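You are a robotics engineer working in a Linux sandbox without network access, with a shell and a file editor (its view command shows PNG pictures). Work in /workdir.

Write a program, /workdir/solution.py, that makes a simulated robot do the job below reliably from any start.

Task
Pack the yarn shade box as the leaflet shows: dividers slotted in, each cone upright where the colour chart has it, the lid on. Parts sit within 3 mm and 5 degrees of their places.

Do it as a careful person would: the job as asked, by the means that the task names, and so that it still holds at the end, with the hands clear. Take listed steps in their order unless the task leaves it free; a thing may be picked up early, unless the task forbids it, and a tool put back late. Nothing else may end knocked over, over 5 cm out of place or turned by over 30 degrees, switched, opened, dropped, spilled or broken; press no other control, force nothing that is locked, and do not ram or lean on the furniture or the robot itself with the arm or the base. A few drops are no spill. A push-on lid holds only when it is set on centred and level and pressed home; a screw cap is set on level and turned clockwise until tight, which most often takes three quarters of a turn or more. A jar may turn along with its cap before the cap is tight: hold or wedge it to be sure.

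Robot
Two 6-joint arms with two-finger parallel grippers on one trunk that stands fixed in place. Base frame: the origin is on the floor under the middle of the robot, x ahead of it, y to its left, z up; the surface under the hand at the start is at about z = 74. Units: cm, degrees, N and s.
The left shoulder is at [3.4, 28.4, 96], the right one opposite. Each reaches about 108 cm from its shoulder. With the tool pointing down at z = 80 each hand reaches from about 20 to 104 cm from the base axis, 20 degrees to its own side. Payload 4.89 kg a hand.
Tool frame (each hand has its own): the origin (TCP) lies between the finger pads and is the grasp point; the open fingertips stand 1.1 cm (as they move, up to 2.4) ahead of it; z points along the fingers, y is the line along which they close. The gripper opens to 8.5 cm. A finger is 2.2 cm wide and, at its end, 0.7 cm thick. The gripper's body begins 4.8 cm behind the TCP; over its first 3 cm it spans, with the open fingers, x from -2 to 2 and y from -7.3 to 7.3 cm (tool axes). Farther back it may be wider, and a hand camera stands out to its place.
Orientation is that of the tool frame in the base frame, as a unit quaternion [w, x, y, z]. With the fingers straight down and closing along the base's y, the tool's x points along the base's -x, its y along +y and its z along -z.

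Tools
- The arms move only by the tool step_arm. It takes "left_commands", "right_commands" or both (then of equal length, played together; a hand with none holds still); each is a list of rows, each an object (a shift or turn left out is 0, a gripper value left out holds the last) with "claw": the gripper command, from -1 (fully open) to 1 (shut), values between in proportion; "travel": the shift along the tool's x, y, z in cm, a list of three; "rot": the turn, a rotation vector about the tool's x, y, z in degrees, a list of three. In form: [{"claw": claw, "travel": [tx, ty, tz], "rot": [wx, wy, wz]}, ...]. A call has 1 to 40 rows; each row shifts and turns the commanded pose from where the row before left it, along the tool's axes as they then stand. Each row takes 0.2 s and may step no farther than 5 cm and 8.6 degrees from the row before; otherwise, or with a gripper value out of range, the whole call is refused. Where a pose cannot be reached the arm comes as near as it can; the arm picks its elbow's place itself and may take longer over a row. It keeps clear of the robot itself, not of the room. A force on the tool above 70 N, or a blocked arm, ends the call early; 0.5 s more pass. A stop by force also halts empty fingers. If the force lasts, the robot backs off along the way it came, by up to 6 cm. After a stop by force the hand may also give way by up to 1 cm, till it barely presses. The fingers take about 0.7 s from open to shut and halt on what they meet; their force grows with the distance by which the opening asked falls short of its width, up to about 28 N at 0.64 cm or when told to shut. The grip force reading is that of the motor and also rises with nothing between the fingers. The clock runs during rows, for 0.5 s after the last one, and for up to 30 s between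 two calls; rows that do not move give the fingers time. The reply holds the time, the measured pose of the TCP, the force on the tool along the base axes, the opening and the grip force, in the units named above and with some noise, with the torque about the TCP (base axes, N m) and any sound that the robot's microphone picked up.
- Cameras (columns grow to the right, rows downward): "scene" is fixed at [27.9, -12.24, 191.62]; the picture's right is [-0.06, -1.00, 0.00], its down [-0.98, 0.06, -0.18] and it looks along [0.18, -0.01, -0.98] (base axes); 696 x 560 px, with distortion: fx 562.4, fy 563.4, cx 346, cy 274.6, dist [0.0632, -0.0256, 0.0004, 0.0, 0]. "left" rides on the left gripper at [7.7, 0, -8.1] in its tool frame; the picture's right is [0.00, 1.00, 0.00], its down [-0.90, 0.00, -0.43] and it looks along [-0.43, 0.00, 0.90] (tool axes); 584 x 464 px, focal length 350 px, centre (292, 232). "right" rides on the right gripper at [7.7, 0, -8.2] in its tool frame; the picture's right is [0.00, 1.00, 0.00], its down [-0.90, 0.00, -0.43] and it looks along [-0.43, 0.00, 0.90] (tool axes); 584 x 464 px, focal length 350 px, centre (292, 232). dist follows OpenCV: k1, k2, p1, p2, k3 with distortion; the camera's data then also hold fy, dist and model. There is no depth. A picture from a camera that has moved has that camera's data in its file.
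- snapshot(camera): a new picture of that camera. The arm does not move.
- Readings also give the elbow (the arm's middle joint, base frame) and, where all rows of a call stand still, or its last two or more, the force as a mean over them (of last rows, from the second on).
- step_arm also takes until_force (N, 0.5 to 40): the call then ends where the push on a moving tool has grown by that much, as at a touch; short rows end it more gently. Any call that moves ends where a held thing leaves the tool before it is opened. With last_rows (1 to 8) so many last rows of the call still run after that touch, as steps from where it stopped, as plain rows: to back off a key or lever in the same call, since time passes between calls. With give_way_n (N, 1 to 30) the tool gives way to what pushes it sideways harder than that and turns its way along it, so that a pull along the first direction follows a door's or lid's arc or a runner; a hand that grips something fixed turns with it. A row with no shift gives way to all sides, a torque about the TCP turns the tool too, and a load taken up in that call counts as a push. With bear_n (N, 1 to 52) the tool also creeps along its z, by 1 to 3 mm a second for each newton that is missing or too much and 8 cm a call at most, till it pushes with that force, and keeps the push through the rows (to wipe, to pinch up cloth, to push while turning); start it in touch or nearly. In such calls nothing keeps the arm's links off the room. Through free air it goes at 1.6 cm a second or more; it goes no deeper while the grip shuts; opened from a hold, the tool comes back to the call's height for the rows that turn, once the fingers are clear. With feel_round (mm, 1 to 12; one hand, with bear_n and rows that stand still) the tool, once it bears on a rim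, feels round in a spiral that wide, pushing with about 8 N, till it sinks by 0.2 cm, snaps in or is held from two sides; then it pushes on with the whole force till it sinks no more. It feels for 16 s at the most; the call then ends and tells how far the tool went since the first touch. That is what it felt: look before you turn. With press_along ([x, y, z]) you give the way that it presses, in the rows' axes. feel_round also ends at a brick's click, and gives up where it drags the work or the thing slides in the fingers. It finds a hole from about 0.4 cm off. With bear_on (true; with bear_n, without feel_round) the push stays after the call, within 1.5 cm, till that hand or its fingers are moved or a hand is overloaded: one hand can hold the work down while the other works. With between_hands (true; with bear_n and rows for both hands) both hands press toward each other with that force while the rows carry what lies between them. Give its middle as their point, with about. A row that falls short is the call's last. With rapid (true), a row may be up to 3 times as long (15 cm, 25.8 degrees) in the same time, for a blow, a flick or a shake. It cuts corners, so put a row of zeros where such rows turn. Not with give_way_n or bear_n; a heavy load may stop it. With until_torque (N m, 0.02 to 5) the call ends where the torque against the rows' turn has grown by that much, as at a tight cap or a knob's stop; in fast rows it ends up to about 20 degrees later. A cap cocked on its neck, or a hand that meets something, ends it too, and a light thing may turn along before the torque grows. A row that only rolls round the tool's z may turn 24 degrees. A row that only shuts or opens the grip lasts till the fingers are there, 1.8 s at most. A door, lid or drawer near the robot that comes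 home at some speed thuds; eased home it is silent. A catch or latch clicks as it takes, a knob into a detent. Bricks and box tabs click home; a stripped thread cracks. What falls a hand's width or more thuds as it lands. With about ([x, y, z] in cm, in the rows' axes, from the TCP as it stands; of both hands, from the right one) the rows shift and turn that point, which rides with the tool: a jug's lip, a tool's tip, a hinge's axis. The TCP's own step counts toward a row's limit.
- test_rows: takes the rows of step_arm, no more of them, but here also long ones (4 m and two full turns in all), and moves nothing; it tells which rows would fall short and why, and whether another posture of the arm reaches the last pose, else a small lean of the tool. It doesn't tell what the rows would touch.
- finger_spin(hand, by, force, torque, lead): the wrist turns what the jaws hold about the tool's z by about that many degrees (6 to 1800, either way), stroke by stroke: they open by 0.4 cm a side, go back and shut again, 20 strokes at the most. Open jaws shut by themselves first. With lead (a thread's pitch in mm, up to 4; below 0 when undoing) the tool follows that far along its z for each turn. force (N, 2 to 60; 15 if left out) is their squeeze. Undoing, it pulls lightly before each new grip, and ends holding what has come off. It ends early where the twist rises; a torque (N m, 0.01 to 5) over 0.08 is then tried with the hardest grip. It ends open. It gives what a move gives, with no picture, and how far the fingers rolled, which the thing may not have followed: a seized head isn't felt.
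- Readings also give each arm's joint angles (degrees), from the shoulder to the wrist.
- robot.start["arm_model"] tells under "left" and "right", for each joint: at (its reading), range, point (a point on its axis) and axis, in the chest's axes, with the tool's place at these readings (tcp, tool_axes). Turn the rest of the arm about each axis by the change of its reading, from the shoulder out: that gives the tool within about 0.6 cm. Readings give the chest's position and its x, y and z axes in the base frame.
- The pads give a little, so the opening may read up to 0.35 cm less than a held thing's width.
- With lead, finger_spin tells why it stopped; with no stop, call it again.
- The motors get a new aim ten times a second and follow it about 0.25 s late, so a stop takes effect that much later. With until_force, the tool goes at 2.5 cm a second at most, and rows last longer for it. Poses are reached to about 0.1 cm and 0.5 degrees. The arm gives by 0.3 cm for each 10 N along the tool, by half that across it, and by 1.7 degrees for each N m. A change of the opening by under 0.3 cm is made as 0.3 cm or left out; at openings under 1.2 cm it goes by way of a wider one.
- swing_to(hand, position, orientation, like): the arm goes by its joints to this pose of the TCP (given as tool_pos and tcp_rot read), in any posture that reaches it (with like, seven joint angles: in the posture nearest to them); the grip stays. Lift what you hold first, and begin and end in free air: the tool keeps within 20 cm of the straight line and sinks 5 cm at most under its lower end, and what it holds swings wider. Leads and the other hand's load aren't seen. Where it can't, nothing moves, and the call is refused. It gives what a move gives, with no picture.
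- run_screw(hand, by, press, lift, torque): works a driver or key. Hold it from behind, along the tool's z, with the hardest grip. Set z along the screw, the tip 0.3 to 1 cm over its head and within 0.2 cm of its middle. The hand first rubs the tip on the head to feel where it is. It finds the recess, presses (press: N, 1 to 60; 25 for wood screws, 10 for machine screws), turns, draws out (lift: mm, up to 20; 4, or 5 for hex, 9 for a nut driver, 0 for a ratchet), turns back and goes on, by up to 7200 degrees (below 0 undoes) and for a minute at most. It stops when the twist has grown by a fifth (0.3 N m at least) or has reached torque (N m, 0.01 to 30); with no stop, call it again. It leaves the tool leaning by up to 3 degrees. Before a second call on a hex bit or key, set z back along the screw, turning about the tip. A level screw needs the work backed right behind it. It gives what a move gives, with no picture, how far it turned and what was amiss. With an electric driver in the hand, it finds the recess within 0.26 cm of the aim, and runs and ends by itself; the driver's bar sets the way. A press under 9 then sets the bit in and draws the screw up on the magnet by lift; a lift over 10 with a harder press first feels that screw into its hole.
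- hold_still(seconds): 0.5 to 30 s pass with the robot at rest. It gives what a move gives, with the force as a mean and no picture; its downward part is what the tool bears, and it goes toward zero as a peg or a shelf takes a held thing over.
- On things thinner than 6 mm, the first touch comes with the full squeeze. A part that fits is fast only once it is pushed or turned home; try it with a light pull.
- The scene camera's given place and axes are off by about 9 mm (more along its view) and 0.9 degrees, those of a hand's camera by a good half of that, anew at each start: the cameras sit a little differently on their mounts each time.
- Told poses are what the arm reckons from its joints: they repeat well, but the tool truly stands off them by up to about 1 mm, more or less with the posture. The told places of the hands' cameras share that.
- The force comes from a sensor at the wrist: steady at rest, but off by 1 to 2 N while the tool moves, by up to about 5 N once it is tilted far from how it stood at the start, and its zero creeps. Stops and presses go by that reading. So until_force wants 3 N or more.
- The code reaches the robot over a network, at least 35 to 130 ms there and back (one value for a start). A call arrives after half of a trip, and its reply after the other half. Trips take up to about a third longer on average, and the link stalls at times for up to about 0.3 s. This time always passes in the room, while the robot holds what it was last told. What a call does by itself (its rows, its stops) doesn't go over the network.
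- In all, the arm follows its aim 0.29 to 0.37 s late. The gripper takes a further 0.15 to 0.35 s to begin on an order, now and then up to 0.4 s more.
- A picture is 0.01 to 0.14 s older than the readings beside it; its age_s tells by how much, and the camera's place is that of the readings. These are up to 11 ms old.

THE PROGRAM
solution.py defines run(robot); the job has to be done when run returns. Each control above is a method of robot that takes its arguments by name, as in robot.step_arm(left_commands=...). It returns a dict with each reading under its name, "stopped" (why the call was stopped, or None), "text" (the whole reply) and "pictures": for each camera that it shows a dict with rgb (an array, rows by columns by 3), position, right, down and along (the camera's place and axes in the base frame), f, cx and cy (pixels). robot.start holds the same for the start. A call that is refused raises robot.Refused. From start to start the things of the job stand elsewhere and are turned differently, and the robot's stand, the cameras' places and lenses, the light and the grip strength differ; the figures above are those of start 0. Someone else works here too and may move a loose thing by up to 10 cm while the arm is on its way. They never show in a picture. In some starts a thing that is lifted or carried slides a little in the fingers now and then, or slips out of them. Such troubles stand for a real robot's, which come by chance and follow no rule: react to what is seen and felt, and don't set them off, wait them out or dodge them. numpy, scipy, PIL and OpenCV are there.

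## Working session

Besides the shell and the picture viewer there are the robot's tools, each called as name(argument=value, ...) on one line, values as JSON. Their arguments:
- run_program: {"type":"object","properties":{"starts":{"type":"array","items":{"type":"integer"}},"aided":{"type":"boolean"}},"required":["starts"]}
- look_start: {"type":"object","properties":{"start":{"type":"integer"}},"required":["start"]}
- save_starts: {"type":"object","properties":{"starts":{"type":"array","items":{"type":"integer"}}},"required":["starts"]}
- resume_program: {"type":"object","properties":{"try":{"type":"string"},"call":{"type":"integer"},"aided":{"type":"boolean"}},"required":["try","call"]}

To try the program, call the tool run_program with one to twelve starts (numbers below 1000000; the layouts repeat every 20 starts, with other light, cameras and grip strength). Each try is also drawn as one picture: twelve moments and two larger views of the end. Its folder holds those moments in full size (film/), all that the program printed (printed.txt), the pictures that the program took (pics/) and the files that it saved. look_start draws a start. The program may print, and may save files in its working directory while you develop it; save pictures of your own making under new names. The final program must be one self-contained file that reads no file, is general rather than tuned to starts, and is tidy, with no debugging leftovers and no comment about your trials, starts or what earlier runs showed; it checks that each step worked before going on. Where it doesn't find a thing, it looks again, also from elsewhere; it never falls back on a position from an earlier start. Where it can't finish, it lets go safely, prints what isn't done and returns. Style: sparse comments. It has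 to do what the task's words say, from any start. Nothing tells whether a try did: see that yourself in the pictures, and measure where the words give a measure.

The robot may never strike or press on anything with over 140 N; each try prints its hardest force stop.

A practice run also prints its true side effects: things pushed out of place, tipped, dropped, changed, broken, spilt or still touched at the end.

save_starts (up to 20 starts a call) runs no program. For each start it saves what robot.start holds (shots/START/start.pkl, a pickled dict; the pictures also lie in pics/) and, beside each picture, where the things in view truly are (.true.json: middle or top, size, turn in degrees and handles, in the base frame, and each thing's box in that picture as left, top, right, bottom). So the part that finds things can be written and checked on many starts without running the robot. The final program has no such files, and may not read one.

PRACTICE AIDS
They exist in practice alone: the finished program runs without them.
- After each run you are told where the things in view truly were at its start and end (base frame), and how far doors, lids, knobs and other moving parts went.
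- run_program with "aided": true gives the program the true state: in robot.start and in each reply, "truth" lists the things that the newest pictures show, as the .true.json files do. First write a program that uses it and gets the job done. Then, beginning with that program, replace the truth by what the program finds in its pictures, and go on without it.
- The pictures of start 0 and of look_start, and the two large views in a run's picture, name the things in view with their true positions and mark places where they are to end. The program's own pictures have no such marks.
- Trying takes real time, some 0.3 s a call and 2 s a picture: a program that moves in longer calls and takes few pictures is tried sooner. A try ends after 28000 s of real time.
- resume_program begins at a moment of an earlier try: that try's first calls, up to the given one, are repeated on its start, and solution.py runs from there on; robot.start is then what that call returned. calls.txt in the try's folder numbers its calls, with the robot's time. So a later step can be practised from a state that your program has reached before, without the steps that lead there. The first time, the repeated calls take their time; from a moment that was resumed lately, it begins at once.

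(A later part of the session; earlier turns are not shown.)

View /workdir/dev/m0.png

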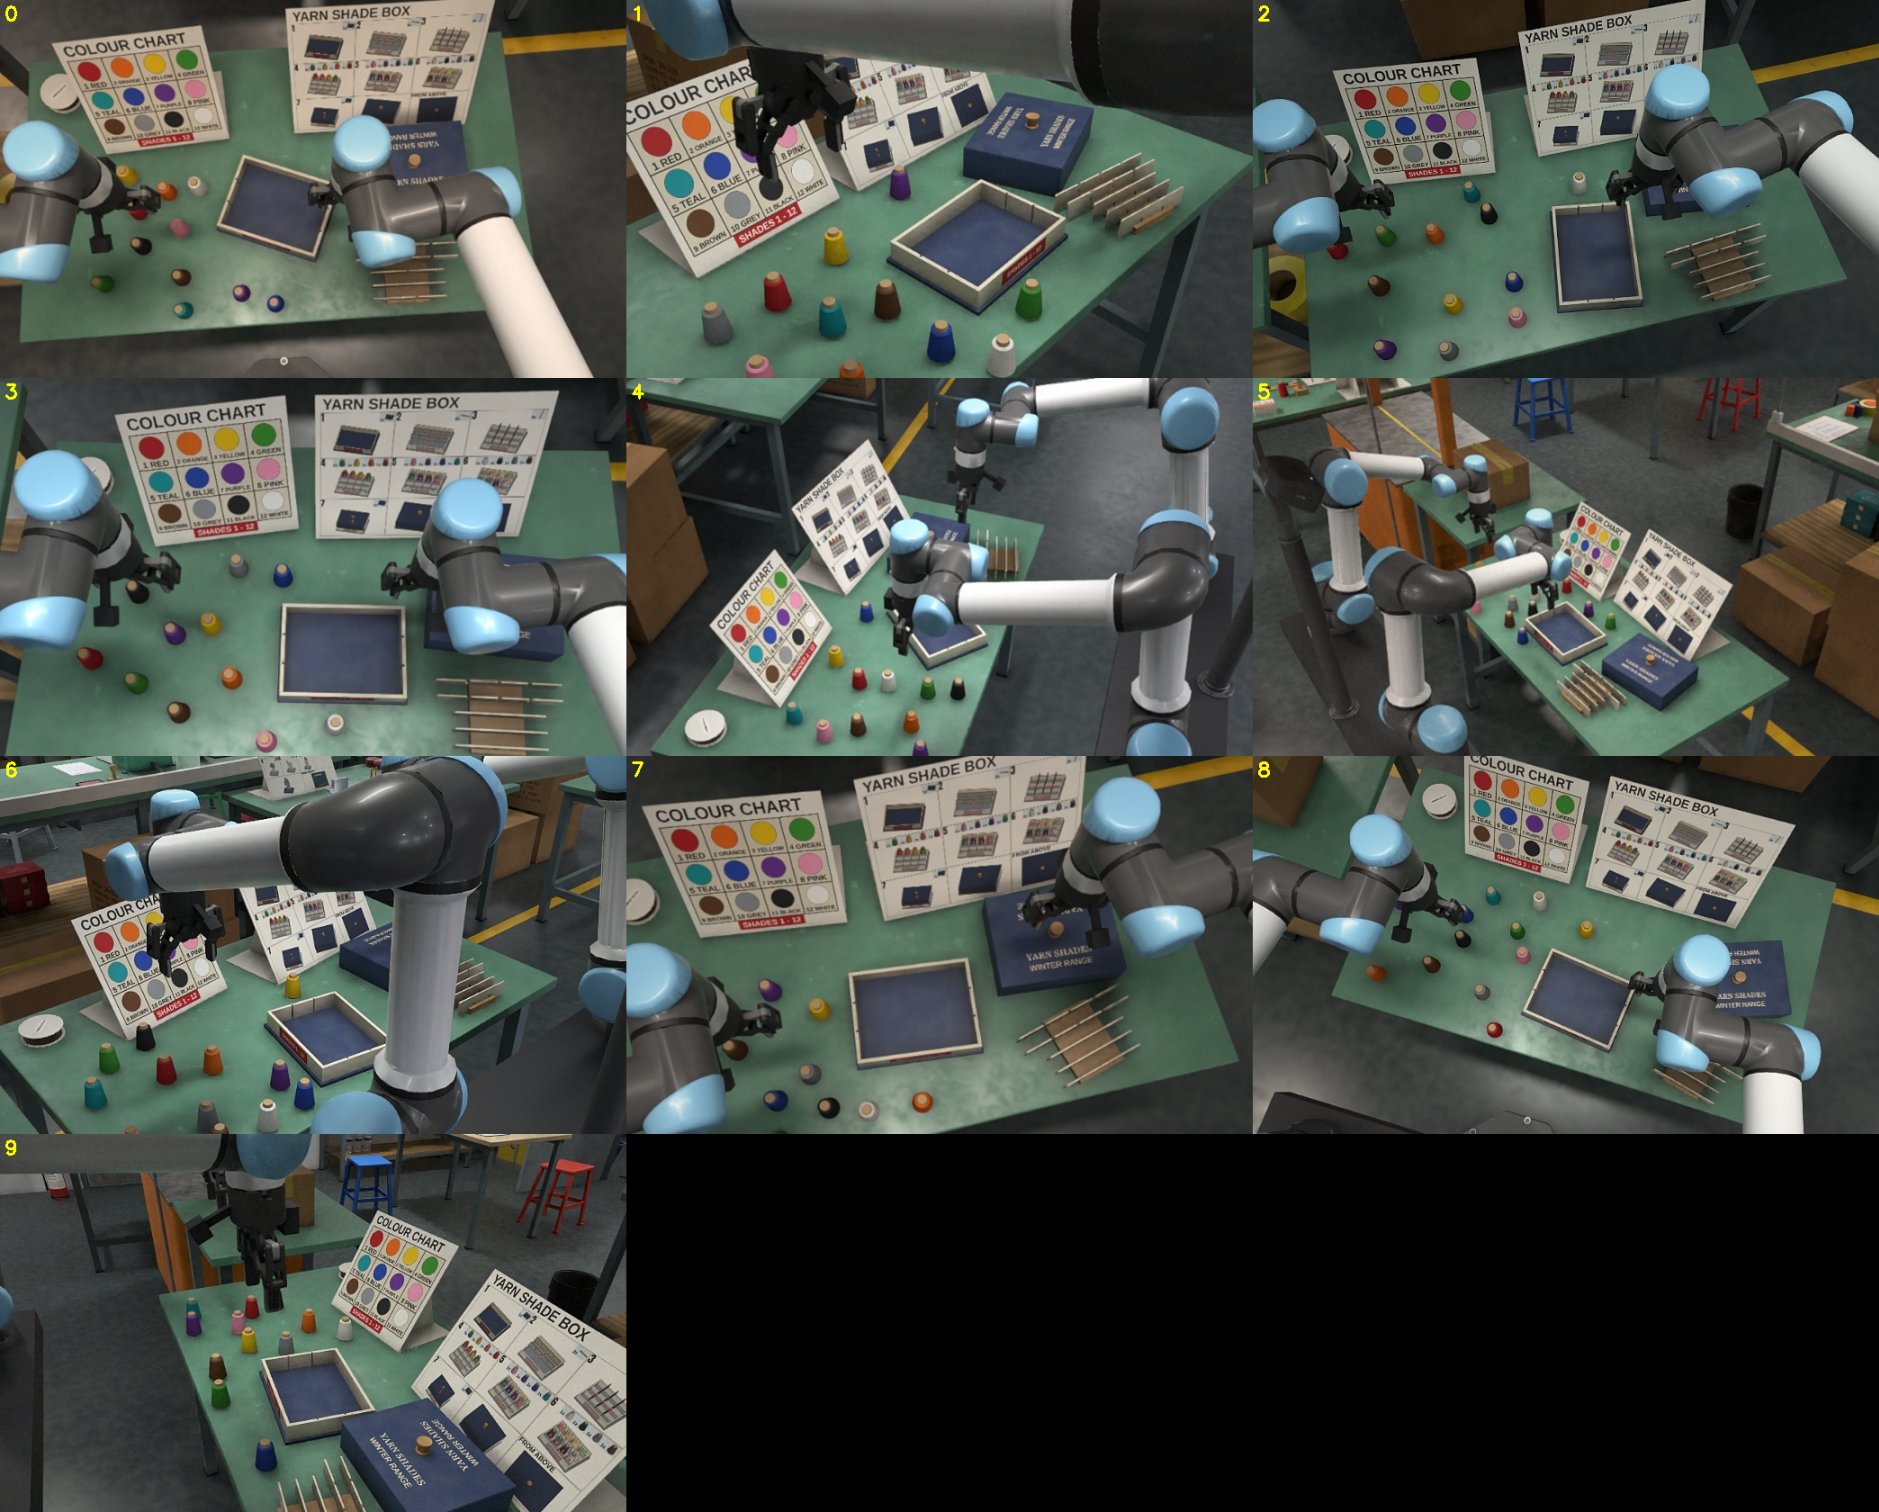

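View /workdir/dev/m1.png

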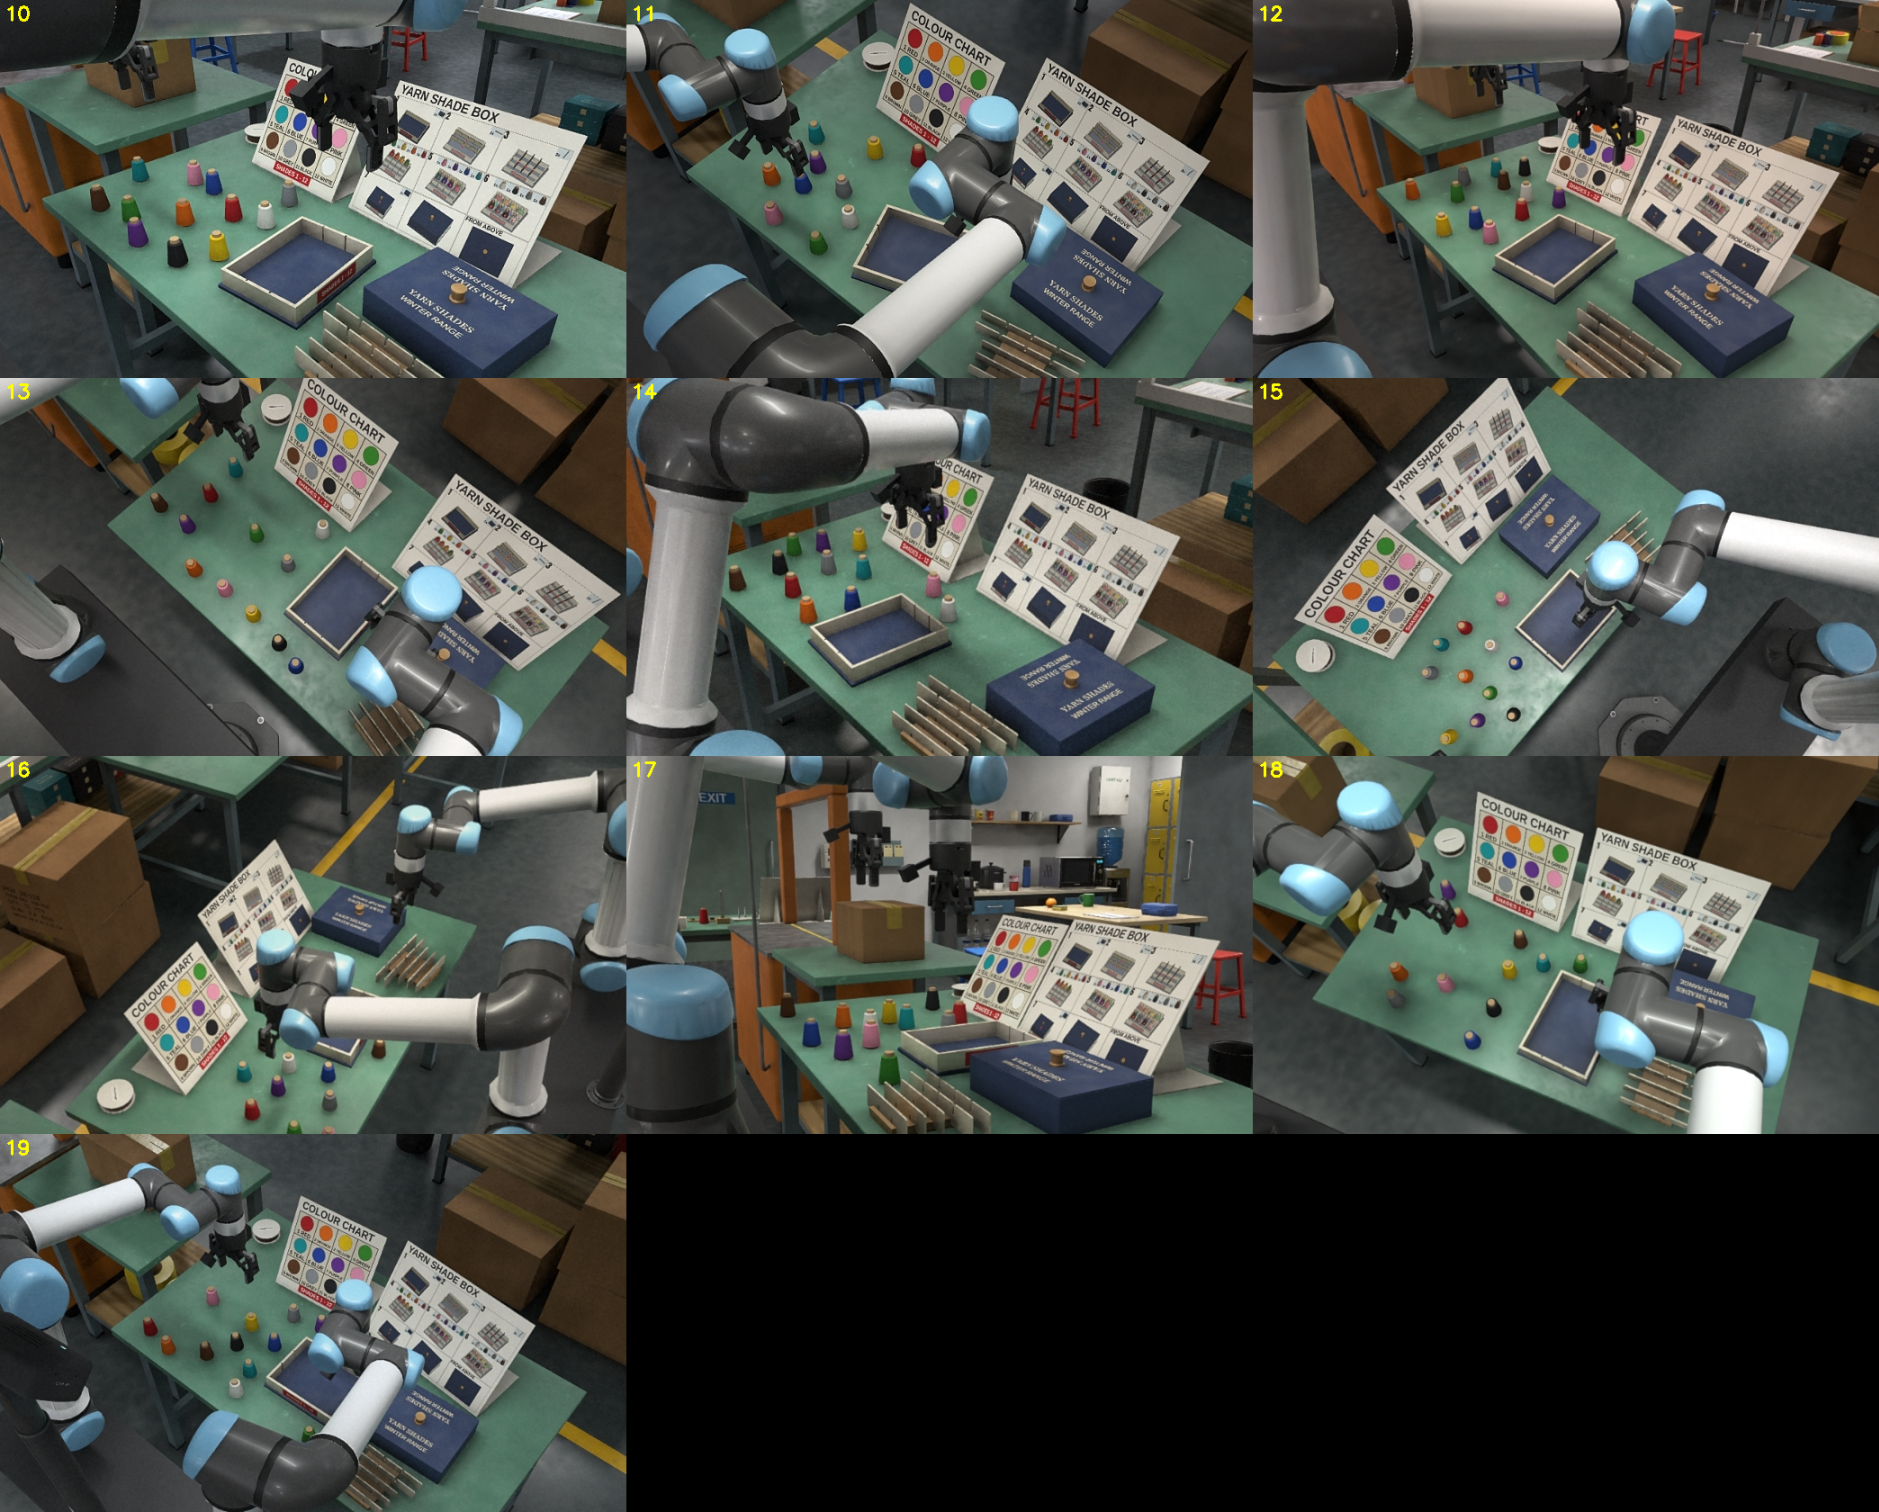

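View /workdir/dev/a.png

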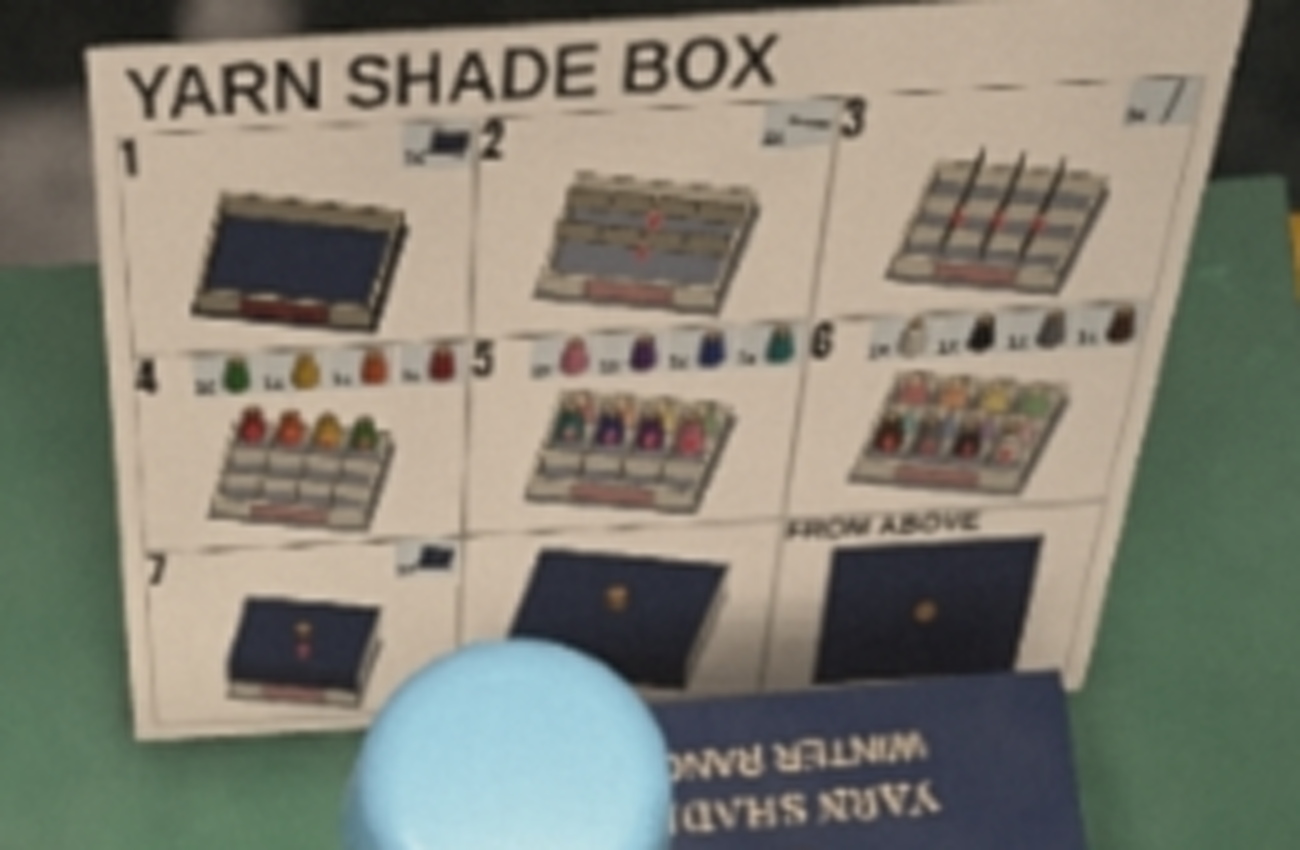

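```bash
cd /workdir; python3 -c "
import json,pickle,numpy as np
for s in range(20):
  d=json.load(open(f'shots/{s}/pics/000_scene.true.json'))['things']
  st=pickle.load(open(f'shots/{s}/start.pkl','rb'))
  print(s,'L',st['left_tool_pos'],'R',st['right_tool_pos'],st['chest position'], st['left_tcp_rot'],st['right_tcp_rot'],[ (st['pictures'][c]['f'],st['pictures'][c]['rgb'].shape) for c in ('left','right')])
  c=np.array([t['centre'] for t in d if 'cone' in t['name']])
  for t in d:
    if 'cone' not in t['name'] and 'short' not in t['name']: print('    ',t['name'],t['centre'],t['size'],t['yaw'],t['foot_top_z'])
  D=np.linalg.norm(c[:,None]-c[None],axis=2)+np.eye(len(c))*99
  print('     cones',len(c),c.min(0),c.max(0),D.min().round(1))
"
```

```text
0 L [52.57, 19.55, 105.46] R [52.26, -20.33, 102.16] [0.02, 0.01, 96.02] [-0.001, 0.0, 1.0, -0.001] [0.0, 0.0, 1.0, 0.0] [(350.0, (464, 584, 3)), (350.0, (464, 584, 3))]
     shade box [59.3, -5.9, 76.2] [25.1, 19.4, 4.4] -112.0 [74.0, 78.4]
     long divider [44.8, -34.7, 76.4] [23.2, 0.3, 3.6] -91.0 [74.6, 78.2]
     long divider [47.8, -34.7, 76.4] [23.2, 0.3, 3.6] -91.0 [74.6, 78.2]
     cones 10 [36.5 -3.8 77. ] [69.7 40.5 77. ] 7.7
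1 L [70.18, 35.51, 104.71] R [54.93, -11.31, 102.28] [-0.01, -0.02, 96.01] [0.0, 0.0, 1.0, 0.0] [0.0, 0.0, 1.0, 0.0] [(350.0, (464, 584, 3)), (350.0, (464, 584, 3))]
     shade box [67.7, 5.3, 76.2] [25.1, 19.4, 4.4] -87.0 [74.0, 78.4]
     long divider [59.9, -22.6, 76.4] [23.2, 0.3, 3.6] -98.0 [74.6, 78.2]
     long divider [62.9, -23.0, 76.4] [23.2, 0.3, 3.6] -98.0 [74.6, 78.2]
     cones 10 [52.4  3.3 77. ] [89.  47.7 77. ] 8.7
2 L [63.03, 33.04, 102.26] R [53.2, -17.63, 106.26] [0.01, 0.01, 95.99] [0.001, 0.0, 1.0, 0.0] [0.0, 0.0, 1.0, 0.0] [(350.0, (464, 584, 3)), (350.0, (464, 584, 3))]
     shade box [55.3, -10.5, 76.2] [25.1, 19.4, 4.4] 171.0 [74.0, 78.4]
     long divider [49.1, -37.7, 76.4] [23.2, 0.3, 3.6] -86.0 [74.6, 78.2]
     long divider [52.1, -37.5, 76.4] [23.2, 0.3, 3.6] -86.0 [74.6, 78.2]
     cones 10 [41.6  9.  77. ] [77.8 46.8 77. ] 8.2
3 L [61.83, 23.63, 107.61] R [64.44, -20.04, 99.74] [0.0, 0.01, 96.0] [0.0, 0.0, 1.0, 0.0] [0.001, 0.002, 1.0, 0.001] [(350.0, (464, 584, 3)), (350.0, (464, 584, 3))]
     shade box [60.1, -8.0, 76.2] [25.1, 19.4, 4.4] -90.0 [74.0, 78.4]
     long divider [51.6, -37.2, 76.4] [23.2, 0.3, 3.6] -91.0 [74.6, 78.2]
     long divider [54.6, -37.3, 76.4] [23.2, 0.3, 3.6] -91.0 [74.6, 78.2]
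     cones 10 [42.8  4.3 77. ] [80.7 42.  77. ] 7.3
4 L [61.66, 30.08, 102.41] R [62.93, -17.37, 104.47] [-0.01, -0.0, 96.01] [0.0, 0.0, 1.0, 0.0] [0.0, 0.0, 1.0, 0.0] [(350.0, (464, 584, 3)), (350.0, (464, 584, 3))]
     shade box [65.6, -0.6, 76.2] [25.1, 19.4, 4.4] -42.0 [74.0, 78.4]
     long divider [60.2, -34.2, 76.4] [23.2, 0.3, 3.6] -76.0 [74.6, 78.2]
     long divider [63.1, -33.4, 76.4] [23.2, 0.3, 3.6] -76.0 [74.6, 78.2]
     cones 10 [55.4  1.8 77. ] [88.6 52.4 77. ] 8.2
5 L [60.26, 34.04, 99.22] R [53.95, -15.34, 103.85] [-0.0, -0.01, 96.0] [0.0, 0.0, 1.0, 0.0] [0.001, 0.0, 1.0, 0.0] [(350.0, (464, 584, 3)), (350.0, (464, 584, 3))]
     shade box [69.0, -5.0, 76.2] [25.1, 19.4, 4.4] -90.0 [74.0, 78.4]
     long divider [61.3, -33.3, 76.4] [23.2, 0.3, 3.6] -87.0 [74.6, 78.2]
     long divider [64.3, -33.1, 76.4] [23.2, 0.3, 3.6] -87.0 [74.6, 78.2]
     cones 10 [ 50.3 -10.3  77. ] [85.2 45.8 77. ] 9.6
6 L [55.96, 34.41, 101.75] R [60.87, -24.02, 100.9] [-0.0, -0.01, 95.97] [0.0, 0.0, 1.0, 0.0] [0.0, 0.0, 1.0, 0.0] [(350.0, (464, 584, 3)), (350.0, (464, 584, 3))]
     shade box [49.2, 5.0, 76.2] [25.1, 19.4, 4.4] 169.0 [74.0, 78.4]
     long divider [45.7, -33.5, 76.4] [23.2, 0.3, 3.6] -93.0 [74.6, 78.2]
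     long divider [48.7, -33.6, 76.4] [23.2, 0.3, 3.6] -93.0 [74.6, 78.2]
     cones 10 [37.2 -1.9 77. ] [71.7 54.2 77. ] 7.0
7 L [56.34, 32.21, 102.56] R [64.09, -20.69, 102.1] [0.0, -0.0, 95.99] [0.0, 0.0, 1.0, 0.0] [0.0, 0.0, 1.0, 0.0] [(350.0, (464, 584, 3)), (350.0, (464, 584, 3))]
     shade box [60.8, 5.2, 76.2] [25.1, 19.4, 4.4] -96.0 [74.0, 78.4]
     long divider [50.6, -25.1, 76.4] [23.2, 0.3, 3.6] -74.0 [74.6, 78.2]
     long divider [53.5, -24.3, 76.4] [23.2, 0.3, 3.6] -74.0 [74.6, 78.2]
     cones 10 [42.6  7.7 77. ] [71.7 47.8 77. ] 7.4
8 L [61.94, 25.69, 105.66] R [59.9, -23.46, 102.58] [0.0, 0.0, 96.0] [0.0, 0.0, 1.0, 0.0] [0.0, 0.0, 1.0, 0.0] [(350.0, (464, 584, 3)), (350.0, (464, 584, 3))]
     shade box [59.8, -7.3, 76.2] [25.1, 19.4, 4.4] -97.0 [74.0, 78.4]
     long divider [54.9, -40.2, 76.4] [23.2, 0.3, 3.6] -103.0 [74.6, 78.2]
     long divider [57.8, -40.9, 76.4] [23.2, 0.3, 3.6] -103.0 [74.6, 78.2]
     cones 10 [45.8 -3.5 77. ] [79.9 46.4 77. ] 7.0
9 L [62.85, 46.18, 104.81] R [54.93, -11.05, 108.53] [-0.01, 0.01, 96.0] [0.001, -0.001, 1.0, -0.001] [0.0, 0.0, 1.0, 0.0] [(350.0, (464, 584, 3)), (350.0, (464, 584, 3))]
     shade box [69.8, 2.1, 76.2] [25.1, 19.4, 4.4] -97.0 [74.0, 78.4]
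     long divider [60.8, -30.4, 76.4] [23.2, 0.3, 3.6] -99.0 [74.6, 78.2]
     long divider [63.8, -30.8, 76.4] [23.2, 0.3, 3.6] -99.0 [74.6, 78.2]
     cones 10 [ 50.6 -12.8  77. ] [80.2 46.6 77. ] 7.7
10 L [57.12, 31.55, 103.86] R [60.19, -22.23, 107.65] [-0.02, 0.01, 96.01] [0.0, 0.0, 1.0, 0.0] [0.001, 0.0, 1.0, 0.0] [(350.0, (464, 584, 3)), (350.0, (464, 584, 3))]
     shade box [65.7, -5.2, 76.2] [25.1, 19.4, 4.4] 8.0 [74.0, 78.4]
     long divider [57.8, -31.0, 76.4] [23.2, 0.3, 3.6] -92.0 [74.6, 78.2]
     long divider [60.8, -31.1, 76.4] [23.2, 0.3, 3.6] -92.0 [74.6, 78.2]
     cones 10 [48.8 10.6 77. ] [82.6 52.1 77. ] 7.1
11 L [53.87, 15.53, 98.65] R [63.71, -27.91, 103.83] [-0.02, -0.0, 96.02] [0.0, 0.0, 1.0, 0.0] [0.0, 0.0, 1.0, 0.0] [(350.0, (464, 584, 3)), (350.0, (464, 584, 3))]
     shade box [64.9, -11.0, 76.2] [25.1, 19.4, 4.4] 109.0 [74.0, 78.4]
     long divider [61.7, -42.5, 76.4] [23.2, 0.3, 3.6] -79.0 [74.6, 78.2]
     long divider [64.6, -42.0, 76.4] [23.2, 0.3, 3.6] -79.0 [74.6, 78.2]
     cones 10 [51.6  8.4 77. ] [86.6 43.4 77. ] 6.8
12 L [68.32, 22.92, 104.07] R [63.11, -25.68, 108.05] [0.0, -0.01, 96.0] [0.0, 0.0, 1.0, 0.0] [0.0, 0.0, 1.0, 0.0] [(350.0, (464, 584, 3)), (350.0, (464, 584, 3))]
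     shade box [63.1, -12.2, 76.2] [25.1, 19.4, 4.4] -167.0 [74.0, 78.4]
     long divider [54.7, -43.1, 76.4] [23.2, 0.3, 3.6] -84.0 [74.6, 78.2]
     long divider [57.7, -42.8, 76.4] [23.2, 0.3, 3.6] -84.0 [74.6, 78.2]
     cones 10 [47.1  5.2 77. ] [79.7 38.  77. ] 7.9
13 L [61.17, 31.11, 106.05] R [51.15, -22.87, 103.97] [-0.0, 0.01, 96.0] [0.0, 0.0, 1.0, 0.0] [0.0, 0.0, 1.0, 0.0] [(350.0, (464, 584, 3)), (350.0, (464, 584, 3))]
     shade box [59.4, -4.3, 76.2] [25.1, 19.4, 4.4] 1.0 [74.0, 78.4]
     long divider [46.3, -34.6, 76.4] [23.2, 0.3, 3.6] -102.0 [74.6, 78.2]
     long divider [49.2, -35.2, 76.4] [23.2, 0.3, 3.6] -102.0 [74.6, 78.2]
     cones 10 [38.6 -7.2 77. ] [68.8 52.8 77. ] 10.4
14 L [63.91, 47.07, 106.39] R [61.92, -4.46, 100.93] [-0.0, 0.01, 95.99] [0.0, 0.0, 1.0, 0.0] [0.0, 0.0, 1.0, 0.0] [(350.0, (464, 584, 3)), (350.0, (464, 584, 3))]
     shade box [54.8, 0.3, 76.2] [25.1, 19.4, 4.4] 176.0 [74.0, 78.4]
     long divider [50.6, -30.9, 76.4] [23.2, 0.3, 3.6] -87.0 [74.6, 78.2]
     long divider [53.6, -30.8, 76.4] [23.2, 0.3, 3.6] -87.0 [74.6, 78.2]
     cones 10 [41.6  8.9 77. ] [77.  48.9 77. ] 7.7
15 L [56.64, 37.93, 107.44] R [54.62, -12.48, 100.44] [0.0, 0.0, 96.0] [0.0, 0.0, 1.0, -0.001] [0.001, -0.001, 1.0, 0.0] [(350.0, (464, 584, 3)), (350.0, (464, 584, 3))]
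     shade box [60.1, -9.1, 76.2] [25.1, 19.4, 4.4] -91.0 [74.0, 78.4]
     long divider [63.2, -37.5, 76.4] [23.2, 0.3, 3.6] -96.0 [74.6, 78.2]
     long divider [66.2, -37.8, 76.4] [23.2, 0.3, 3.6] -96.0 [74.6, 78.2]
     cones 10 [54.2 -1.1 77. ] [82.8 40.  77. ] 8.3
16 L [60.47, 39.76, 104.02] R [54.0, -14.85, 104.11] [-0.0, 0.0, 96.0] [0.0, 0.0, 1.0, 0.0] [0.0, 0.0, 1.0, 0.0] [(350.0, (464, 584, 3)), (350.0, (464, 584, 3))]
     shade box [62.5, 6.1, 76.2] [25.1, 19.4, 4.4] -88.0 [74.0, 78.4]
     long divider [55.3, -25.1, 76.4] [23.2, 0.3, 3.6] -99.0 [74.6, 78.2]
     long divider [58.3, -25.6, 76.4] [23.2, 0.3, 3.6] -99.0 [74.6, 78.2]
     cones 10 [47.2 10.3 77. ] [76.9 53.3 77. ] 8.6
17 L [52.73, 30.11, 109.03] R [55.48, -7.91, 102.07] [0.0, -0.01, 96.0] [-0.001, 0.001, 1.0, 0.0] [0.0, 0.0, 1.0, 0.0] [(350.0, (464, 584, 3)), (350.0, (464, 584, 3))]
     shade box [64.8, 1.3, 76.2] [25.1, 19.4, 4.4] 1.0 [74.0, 78.4]
     long divider [44.8, -26.2, 76.4] [23.2, 0.3, 3.6] -89.0 [74.6, 78.2]
     long divider [47.8, -26.2, 76.4] [23.2, 0.3, 3.6] -89.0 [74.6, 78.2]
     cones 10 [36.5 -7.8 77. ] [74.4 51.1 77. ] 7.5
18 L [58.81, 20.02, 107.53] R [55.16, -23.95, 105.84] [0.0, -0.01, 96.0] [0.0, 0.0, 1.0, 0.0] [0.0, 0.0, 1.0, 0.0] [(350.0, (464, 584, 3)), (350.0, (464, 584, 3))]
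     shade box [60.9, -11.5, 76.2] [25.1, 19.4, 4.4] -3.0 [74.0, 78.4]
     long divider [56.8, -37.1, 76.4] [23.2, 0.3, 3.6] -90.0 [74.6, 78.2]
     long divider [59.8, -37.1, 76.4] [23.2, 0.3, 3.6] -90.0 [74.6, 78.2]
     cones 10 [47.3 -6.8 77. ] [85.3 37.7 77. ] 7.8
19 L [57.62, 23.72, 106.21] R [53.68, -16.2, 100.43] [0.01, 0.0, 96.0] [0.0, 0.0, 1.0, 0.0] [0.001, 0.003, 1.0, -0.001] [(350.0, (464, 584, 3)), (350.0, (464, 584, 3))]
     shade box [61.0, -1.5, 76.2] [25.1, 19.4, 4.4] -88.0 [74.0, 78.4]
     long divider [49.5, -30.0, 76.4] [23.2, 0.3, 3.6] -92.0 [74.6, 78.2]
     long divider [52.5, -30.1, 76.4] [23.2, 0.3, 3.6] -92.0 [74.6, 78.2]
     cones 10 [ 42.6 -10.5  77. ] [77.  49.6 77. ] 9.2
```

look_start(start=1)

```text
time: 0.0
left_tool_pos: [70.18, 35.51, 104.71]
left_tcp_rot: [0.0, 0.0, 1.0, 0.0]
left_force: [0.0, 0.0, 0.0]
left_moment: [0.0, 0.0, 0.0]
left_grip_width: 8.52
left_grip_force: 0.3
left_joint angles: [-6.2, 20.0, 0.0, 80.3, 100.3, 90.0, -6.2]
left_elbow: [20.51, 42.9, 135.9]
right_tool_pos: [54.93, -11.31, 102.28]
right_tcp_rot: [0.0, 0.0, 1.0, 0.0]
right_force: [0.0, 0.0, 0.0]
right_moment: [0.0, 0.0, 0.0]
right_grip_width: 8.52
right_grip_force: 0.1
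right_joint angles: [18.7, 11.7, 0.0, 94.8, 106.5, 90.0, 18.7]
right_elbow: [13.91, -38.57, 137.6]
chest position: [-0.01, -0.02, 96.01]
chest axes: [[1.0, 0.0, 0.0], [0.0, 1.0, 0.0], [0.0, 0.0, 1.0]]
pictures: runs/002_start1/pics/000_scene.png, runs/002_start1/pics/000_right.png, runs/002_start1/pics/000_left.png
```

View /workdir/runs/002_start1/pics/000_scene.png

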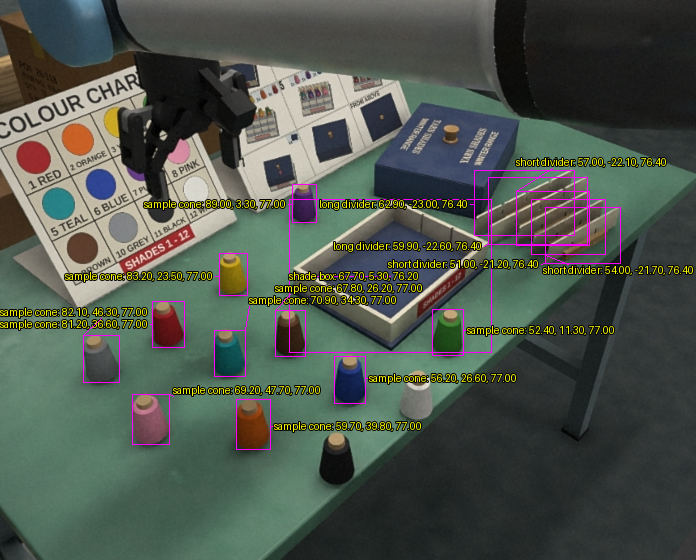

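```bash
cd /workdir; cat > solution.py <<'E'
import numpy as np, pickle, time, os, sys
from scipy.spatial.transform import Rotation as Rot

def down(yaw, tilt=0):
    return Rot.from_euler('z', yaw, degrees=True) * Rot.from_quat([0,1,0,0]) * Rot.from_euler('y', tilt, degrees=True)

def run(robot):
    print(os.getcwd(), os.listdir('.'), sys.version, os.cpu_count())
    print([m for m in dir(robot) if not m.startswith('_')])
    S = {'r': robot.start}
    log = []
    def pose(h):
        q = S['r'][h+'_tcp_rot']
        return np.array(S['r'][h+'_tool_pos']), Rot.from_quat([q[1],q[2],q[3],q[0]])
    def move(h, p, R, claw=None):
        p0, R0 = pose(h)
        p = np.array(p, float)
        rv = (R0.inv()*R).as_rotvec()
        n = int(max(np.linalg.norm(p-p0)/4, np.degrees(np.linalg.norm(rv))/8, 1))+1
        rows = []
        for k in range(n):
            Rk = R0*Rot.from_rotvec(rv*k/n)
            row = {'travel': list(Rk.inv().apply((p-p0)/n)), 'rot': list(np.degrees(rv)/n)}
            if claw is not None: row['claw'] = claw
            rows.append(row)
        t=time.time()
        S['r'] = robot.step_arm(**{h+'_commands': rows})
        p1, R1 = pose(h)
        print(h, n, 'err', (p1-p).round(2), np.degrees((R.inv()*R1).as_rotvec()).round(2), S['r']['stopped'], list(S['r']['pictures']), S['r']['time'], round(time.time()-t,2), S['r'][h+'_joint angles'], S['r'][h+'_grip_width'])
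    def snap(c, tag):
        r = robot.snapshot(camera=c)
        d = {k: v for k, v in r.items() if k != 'pictures'}
        d['pic'] = dict(r['pictures'][c]); d['tag'] = tag; d['cam'] = c
        log.append(d)
        return r
    def look(h, target, dist, yaw, tilt, tag):
        R = down(yaw, tilt)
        cam = np.array(target) - dist*R.apply([-0.43,0,0.903])
        move(h, cam - R.apply([7.7,0,-8.15]), R)
        return snap(h, tag)
    move('left', [45,45,105], down(0))
    print(S['r']['text'])
    B = [59.3,-5.9,78]
    r = look('right', B, 32, -22, 25, 'box'); print(r['text']); print({k:v for k,v in r['pictures']['right'].items() if k!='rgb'})
    for yaw in (-22, 68, 158-40, -22, -112):
        look('right', B, 28, yaw, 0, 'box')
    look('right', B, 24, -22, 25, 'box')
    look('right', B, 28, -22, -20, 'boxlabel')
    look('right', [42,-34.6,78], 30, 0, 25, 'rack')
    look('right', [42,-34.6,78], 24, 0, -20, 'rack')
    look('right', [42,-34.6,78], 24, 90, 0, 'rack')
    look('right', [42,-34.6,78], 28, 140, -15, 'rack')
    look('right', [42,-34.6,78], 28, 0, 0, 'rack')
    look('right', [66,-35,80], 30, 0, 0, 'lid')
    look('right', [66,-35,80], 30, 0, -20, 'lid')
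    look('right', [66,-35,80], 30, 90, 0, 'lid')
    look('right', [84,-25,88], 42, 0, -15, 'leaflet')
    look('right', [85,-18,88], 26, 0, -25, 'leaflet')
    look('right', [85,-32,88], 26, 0, -25, 'leaflet')
    move('right', [45,-45,105], down(0))
    snap('scene', 'scene')
    look('left', [55.9,17.9,78], 24, 0, 0, 'cones')
    look('left', [55.9,17.9,78], 24, 0, -30, 'cones')
    look('left', [55.9,24,78], 45, 0, 25, 'cones')
    look('left', [55.9,24,78], 45, -90, 25, 'cones')
    for c in (-0.5, 0, 0.5, 0.8, 1.0):
        move('left', [55,24,100], down(0), c)
        S['r'] = robot.hold_still(seconds=1); print(c, S['r']['left_grip_width'])
        snap('left', 'fingers')
    pickle.dump(log, open('log.pkl','wb'))
E
```

```text
(no output)
```

run_program(starts=[0], aided=true)

```text
start 0: the program ran to its end; ended at 81 s after 64 calls; force stops 0; side effects: none; picture: runs/003_start0/film.png
truly, at the start (base frame, cm): shade box middle [59.3, -5.9, 76.2], turned -112.0 degrees; long divider middle [44.8, -34.7, 76.4], turned -91.0 degrees; long divider middle [47.8, -34.7, 76.4], turned -91.0 degrees; short divider middle [35.8, -34.5, 76.4], turned -91.0 degrees; short divider middle [38.8, -34.6, 76.4], turned -91.0 degrees; short divider middle [41.8, -34.6, 76.4], turned -91.0 degrees; sample cone middle [60.8, 27.5, 77.0], turned 13.0 degrees; sample cone middle [65.1, 20.5, 77.0], turned 109.0 degrees; sample cone middle [69.7, 29.9, 77.0], turned 127.0 degrees; sample cone middle [43.9, 35.5, 77.0], turned 120.0 degrees; sample cone middle [36.5, 17.3, 77.0], turned -157.0 degrees; sample cone middle [36.6, -3.8, 77.0], turned 83.0 degrees; sample cone middle [39.6, 3.9, 77.0], turned -167.0 degrees; sample cone middle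 [55.9, 17.9, 77.0], turned -26.0 degrees; sample cone middle [44.2, 17.7, 77.0], turned -75.0 degrees; sample cone middle [68.4, 40.5, 77.0], turned 131.0 degrees
truly, at the end (base frame, cm): shade box middle [59.3, -5.9, 76.2], turned -112.0 degrees; long divider middle [44.8, -34.7, 76.4], turned -91.0 degrees; long divider middle [47.8, -34.7, 76.4], turned -91.0 degrees; short divider middle [35.8, -34.5, 76.4], turned -91.0 degrees; short divider middle [38.8, -34.6, 76.4], turned -91.0 degrees; short divider middle [41.8, -34.6, 76.4], turned -91.0 degrees; sample cone middle [60.8, 27.5, 77.0], turned 13.0 degrees; sample cone middle [65.1, 20.5, 77.0], turned 109.0 degrees; sample cone middle [69.7, 29.9, 77.0], turned 127.0 degrees; sample cone middle [43.9, 35.5, 77.0], turned 120.0 degrees; sample cone middle [36.5, 17.3, 77.0], turned -157.0 degrees; sample cone middle [36.6, -3.8, 77.0], turned 83.0 degrees; sample cone middle [39.6, 3.9, 77.0], turned -167.0 degrees; sample cone middle [55.9, 17.9, 77.0], turned -26.0 degrees; sample cone middle [44.2, 17.7, 77.0], turned -75.0 degrees; sample cone middle [68.4, 40.5, 77.0], turned 131.0 degrees
0.09  0.03  0.06] [-0.36 -0.29  0.04] None [] 27.7 1.77 [-7.2, 3.6, 0.0, 108.7, 87.7, 92.7, -6.5] 8.53
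right 6 err [-0.01 -0.1   0.05] [ 0.28  0.3  -0.4 ] None [] 29.6 1.4 [-17.8, -36.3, 0.0, 158.5, 141.1, 84.4, -17.1] 8.53
right 12 err [-0.04  0.    0.07] [-0.   -0.16  0.08] None [] 32.8 2.55 [-14.2, -12.0, 0.0, 135.8, 123.7, 89.9, -104.1] 8.53
right 7 err [ 0.01 -0.08 -0.05] [-0.05 -0.01  0.24] None [] 34.9 1.64 [-19.1, 2.4, 0.0, 117.1, 105.4, 84.8, -159.5] 8.53
right 18 err [-0.   -0.02 -0.06] [ 0.11 -0.34 -0.11] None [] 39.3 3.16 [-11.2, -22.5, 0.0, 136.6, 114.4, 90.0, -11.3] 8.53
right 6 err [ 0.02  0.03 -0.08] [-0.23  0.46 -0.23] None [] 41.4 1.77 [-6.8, 10.1, 0.0, 101.9, 111.5, 89.8, -7.0] 8.53
right 3 err [-0.01 -0.01 -0.04] [ 0.02 -0.15  0.11] None [] 42.8 1.14 [-9.3, -3.2, 0.0, 129.4, 146.0, 86.8, -8.7] 8.53
right 12 err [-0.02  0.02  0.  ] [-0.08  0.08  0.16] None [] 45.9 2.37 [-11.1, 16.1, 0.0, 94.3, 110.3, 90.1, -101.0] 8.53
right 12 err [-0.03  0.04  0.04] [ 0.08  0.05 -0.24] None [] 49.1 2.35 [3.8, 8.5, 0.0, 86.1, 109.5, 91.0, 3.5] 8.53
right 5 err [ 0.05 -0.1   0.04] [ 0.22  0.04 -0.05] None [] 50.8 1.36 [9.9, 24.7, 0.0, 90.0, 139.2, 94.3, 9.1] 8.53
right 4 err [-0.08  0.07 -0.04] [-0.67 -0.07  0.15] None [] 52.4 1.15 [-3.5, 19.8, 0.0, 97.4, 142.2, 87.9, -3.0] 8.53
right 9 err [0.02 0.12 0.03] [ 0.34 -0.34  0.11] None [] 55.0 1.99 [-24.1, -16.2, 0.0, 117.4, 101.6, 90.1, -24.0] 8.53
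left 8 err [ 0.07  0.02 -0.05] [-0.46  0.    0.  ] None [] 57.3 1.8 [12.5, 12.1, 0.0, 111.7, 123.8, 90.4, 12.6] 8.53
left 4 err [-0.03 -0.04 -0.01] [ 0.22 -0.27 -0.06] None [] 58.9 1.24 [19.0, 8.1, 0.0, 141.0, 178.1, 99.2, 16.7] 8.53
left 7 err [ 0.06  0.1  -0.05] [0.34 0.18 0.07] None [] 61.2 1.66 [3.9, 22.7, 0.0, 62.5, 60.1, 88.0, 3.5] 8.53
left 12 err [ 0.08 -0.01 -0.02] [ 0.25  0.07 -0.03] None [] 64.3 2.27 [19.0, 11.6, 0.0, 81.0, 83.7, 113.5, -69.1] 8.53
left 12 err [-0.03 -0.04  0.07] [-0.23 -0.11  0.34] None [] 67.5 2.35 [5.4, 5.2, 0.0, 105.8, 111.1, 90.2, 5.2] 6.45
-0.5 6.45
left 2 err [ 0.    0.11 -0.05] [0.23 0.   0.  ] None [] 70.8 1.23 [5.1, 5.2, 0.0, 106.0, 111.2, 89.8, 5.1] 4.24
0 4.24
left 2 err [ 0.   -0.01 -0.04] [ 0.23  0.   -0.46] None [] 74.2 1.43 [5.2, 5.2, 0.0, 106.0, 111.2, 89.8, 5.7] 2.13
0.5 2.13
left 2 err [ 0.   -0.03  0.02] [-0.34 -0.11  0.  ] None [] 76.9 0.91 [5.4, 5.3, 0.0, 105.8, 111.1, 90.3, 5.5] 0.88
0.8 0.88
left 2 err [ 0.   -0.04 -0.06] [-0.34 -0.11  0.  ] None [] 79.6 0.88 [5.4, 5.3, 0.0, 105.9, 111.2, 90.3, 5.5] 0.0
1.0 0.0
```

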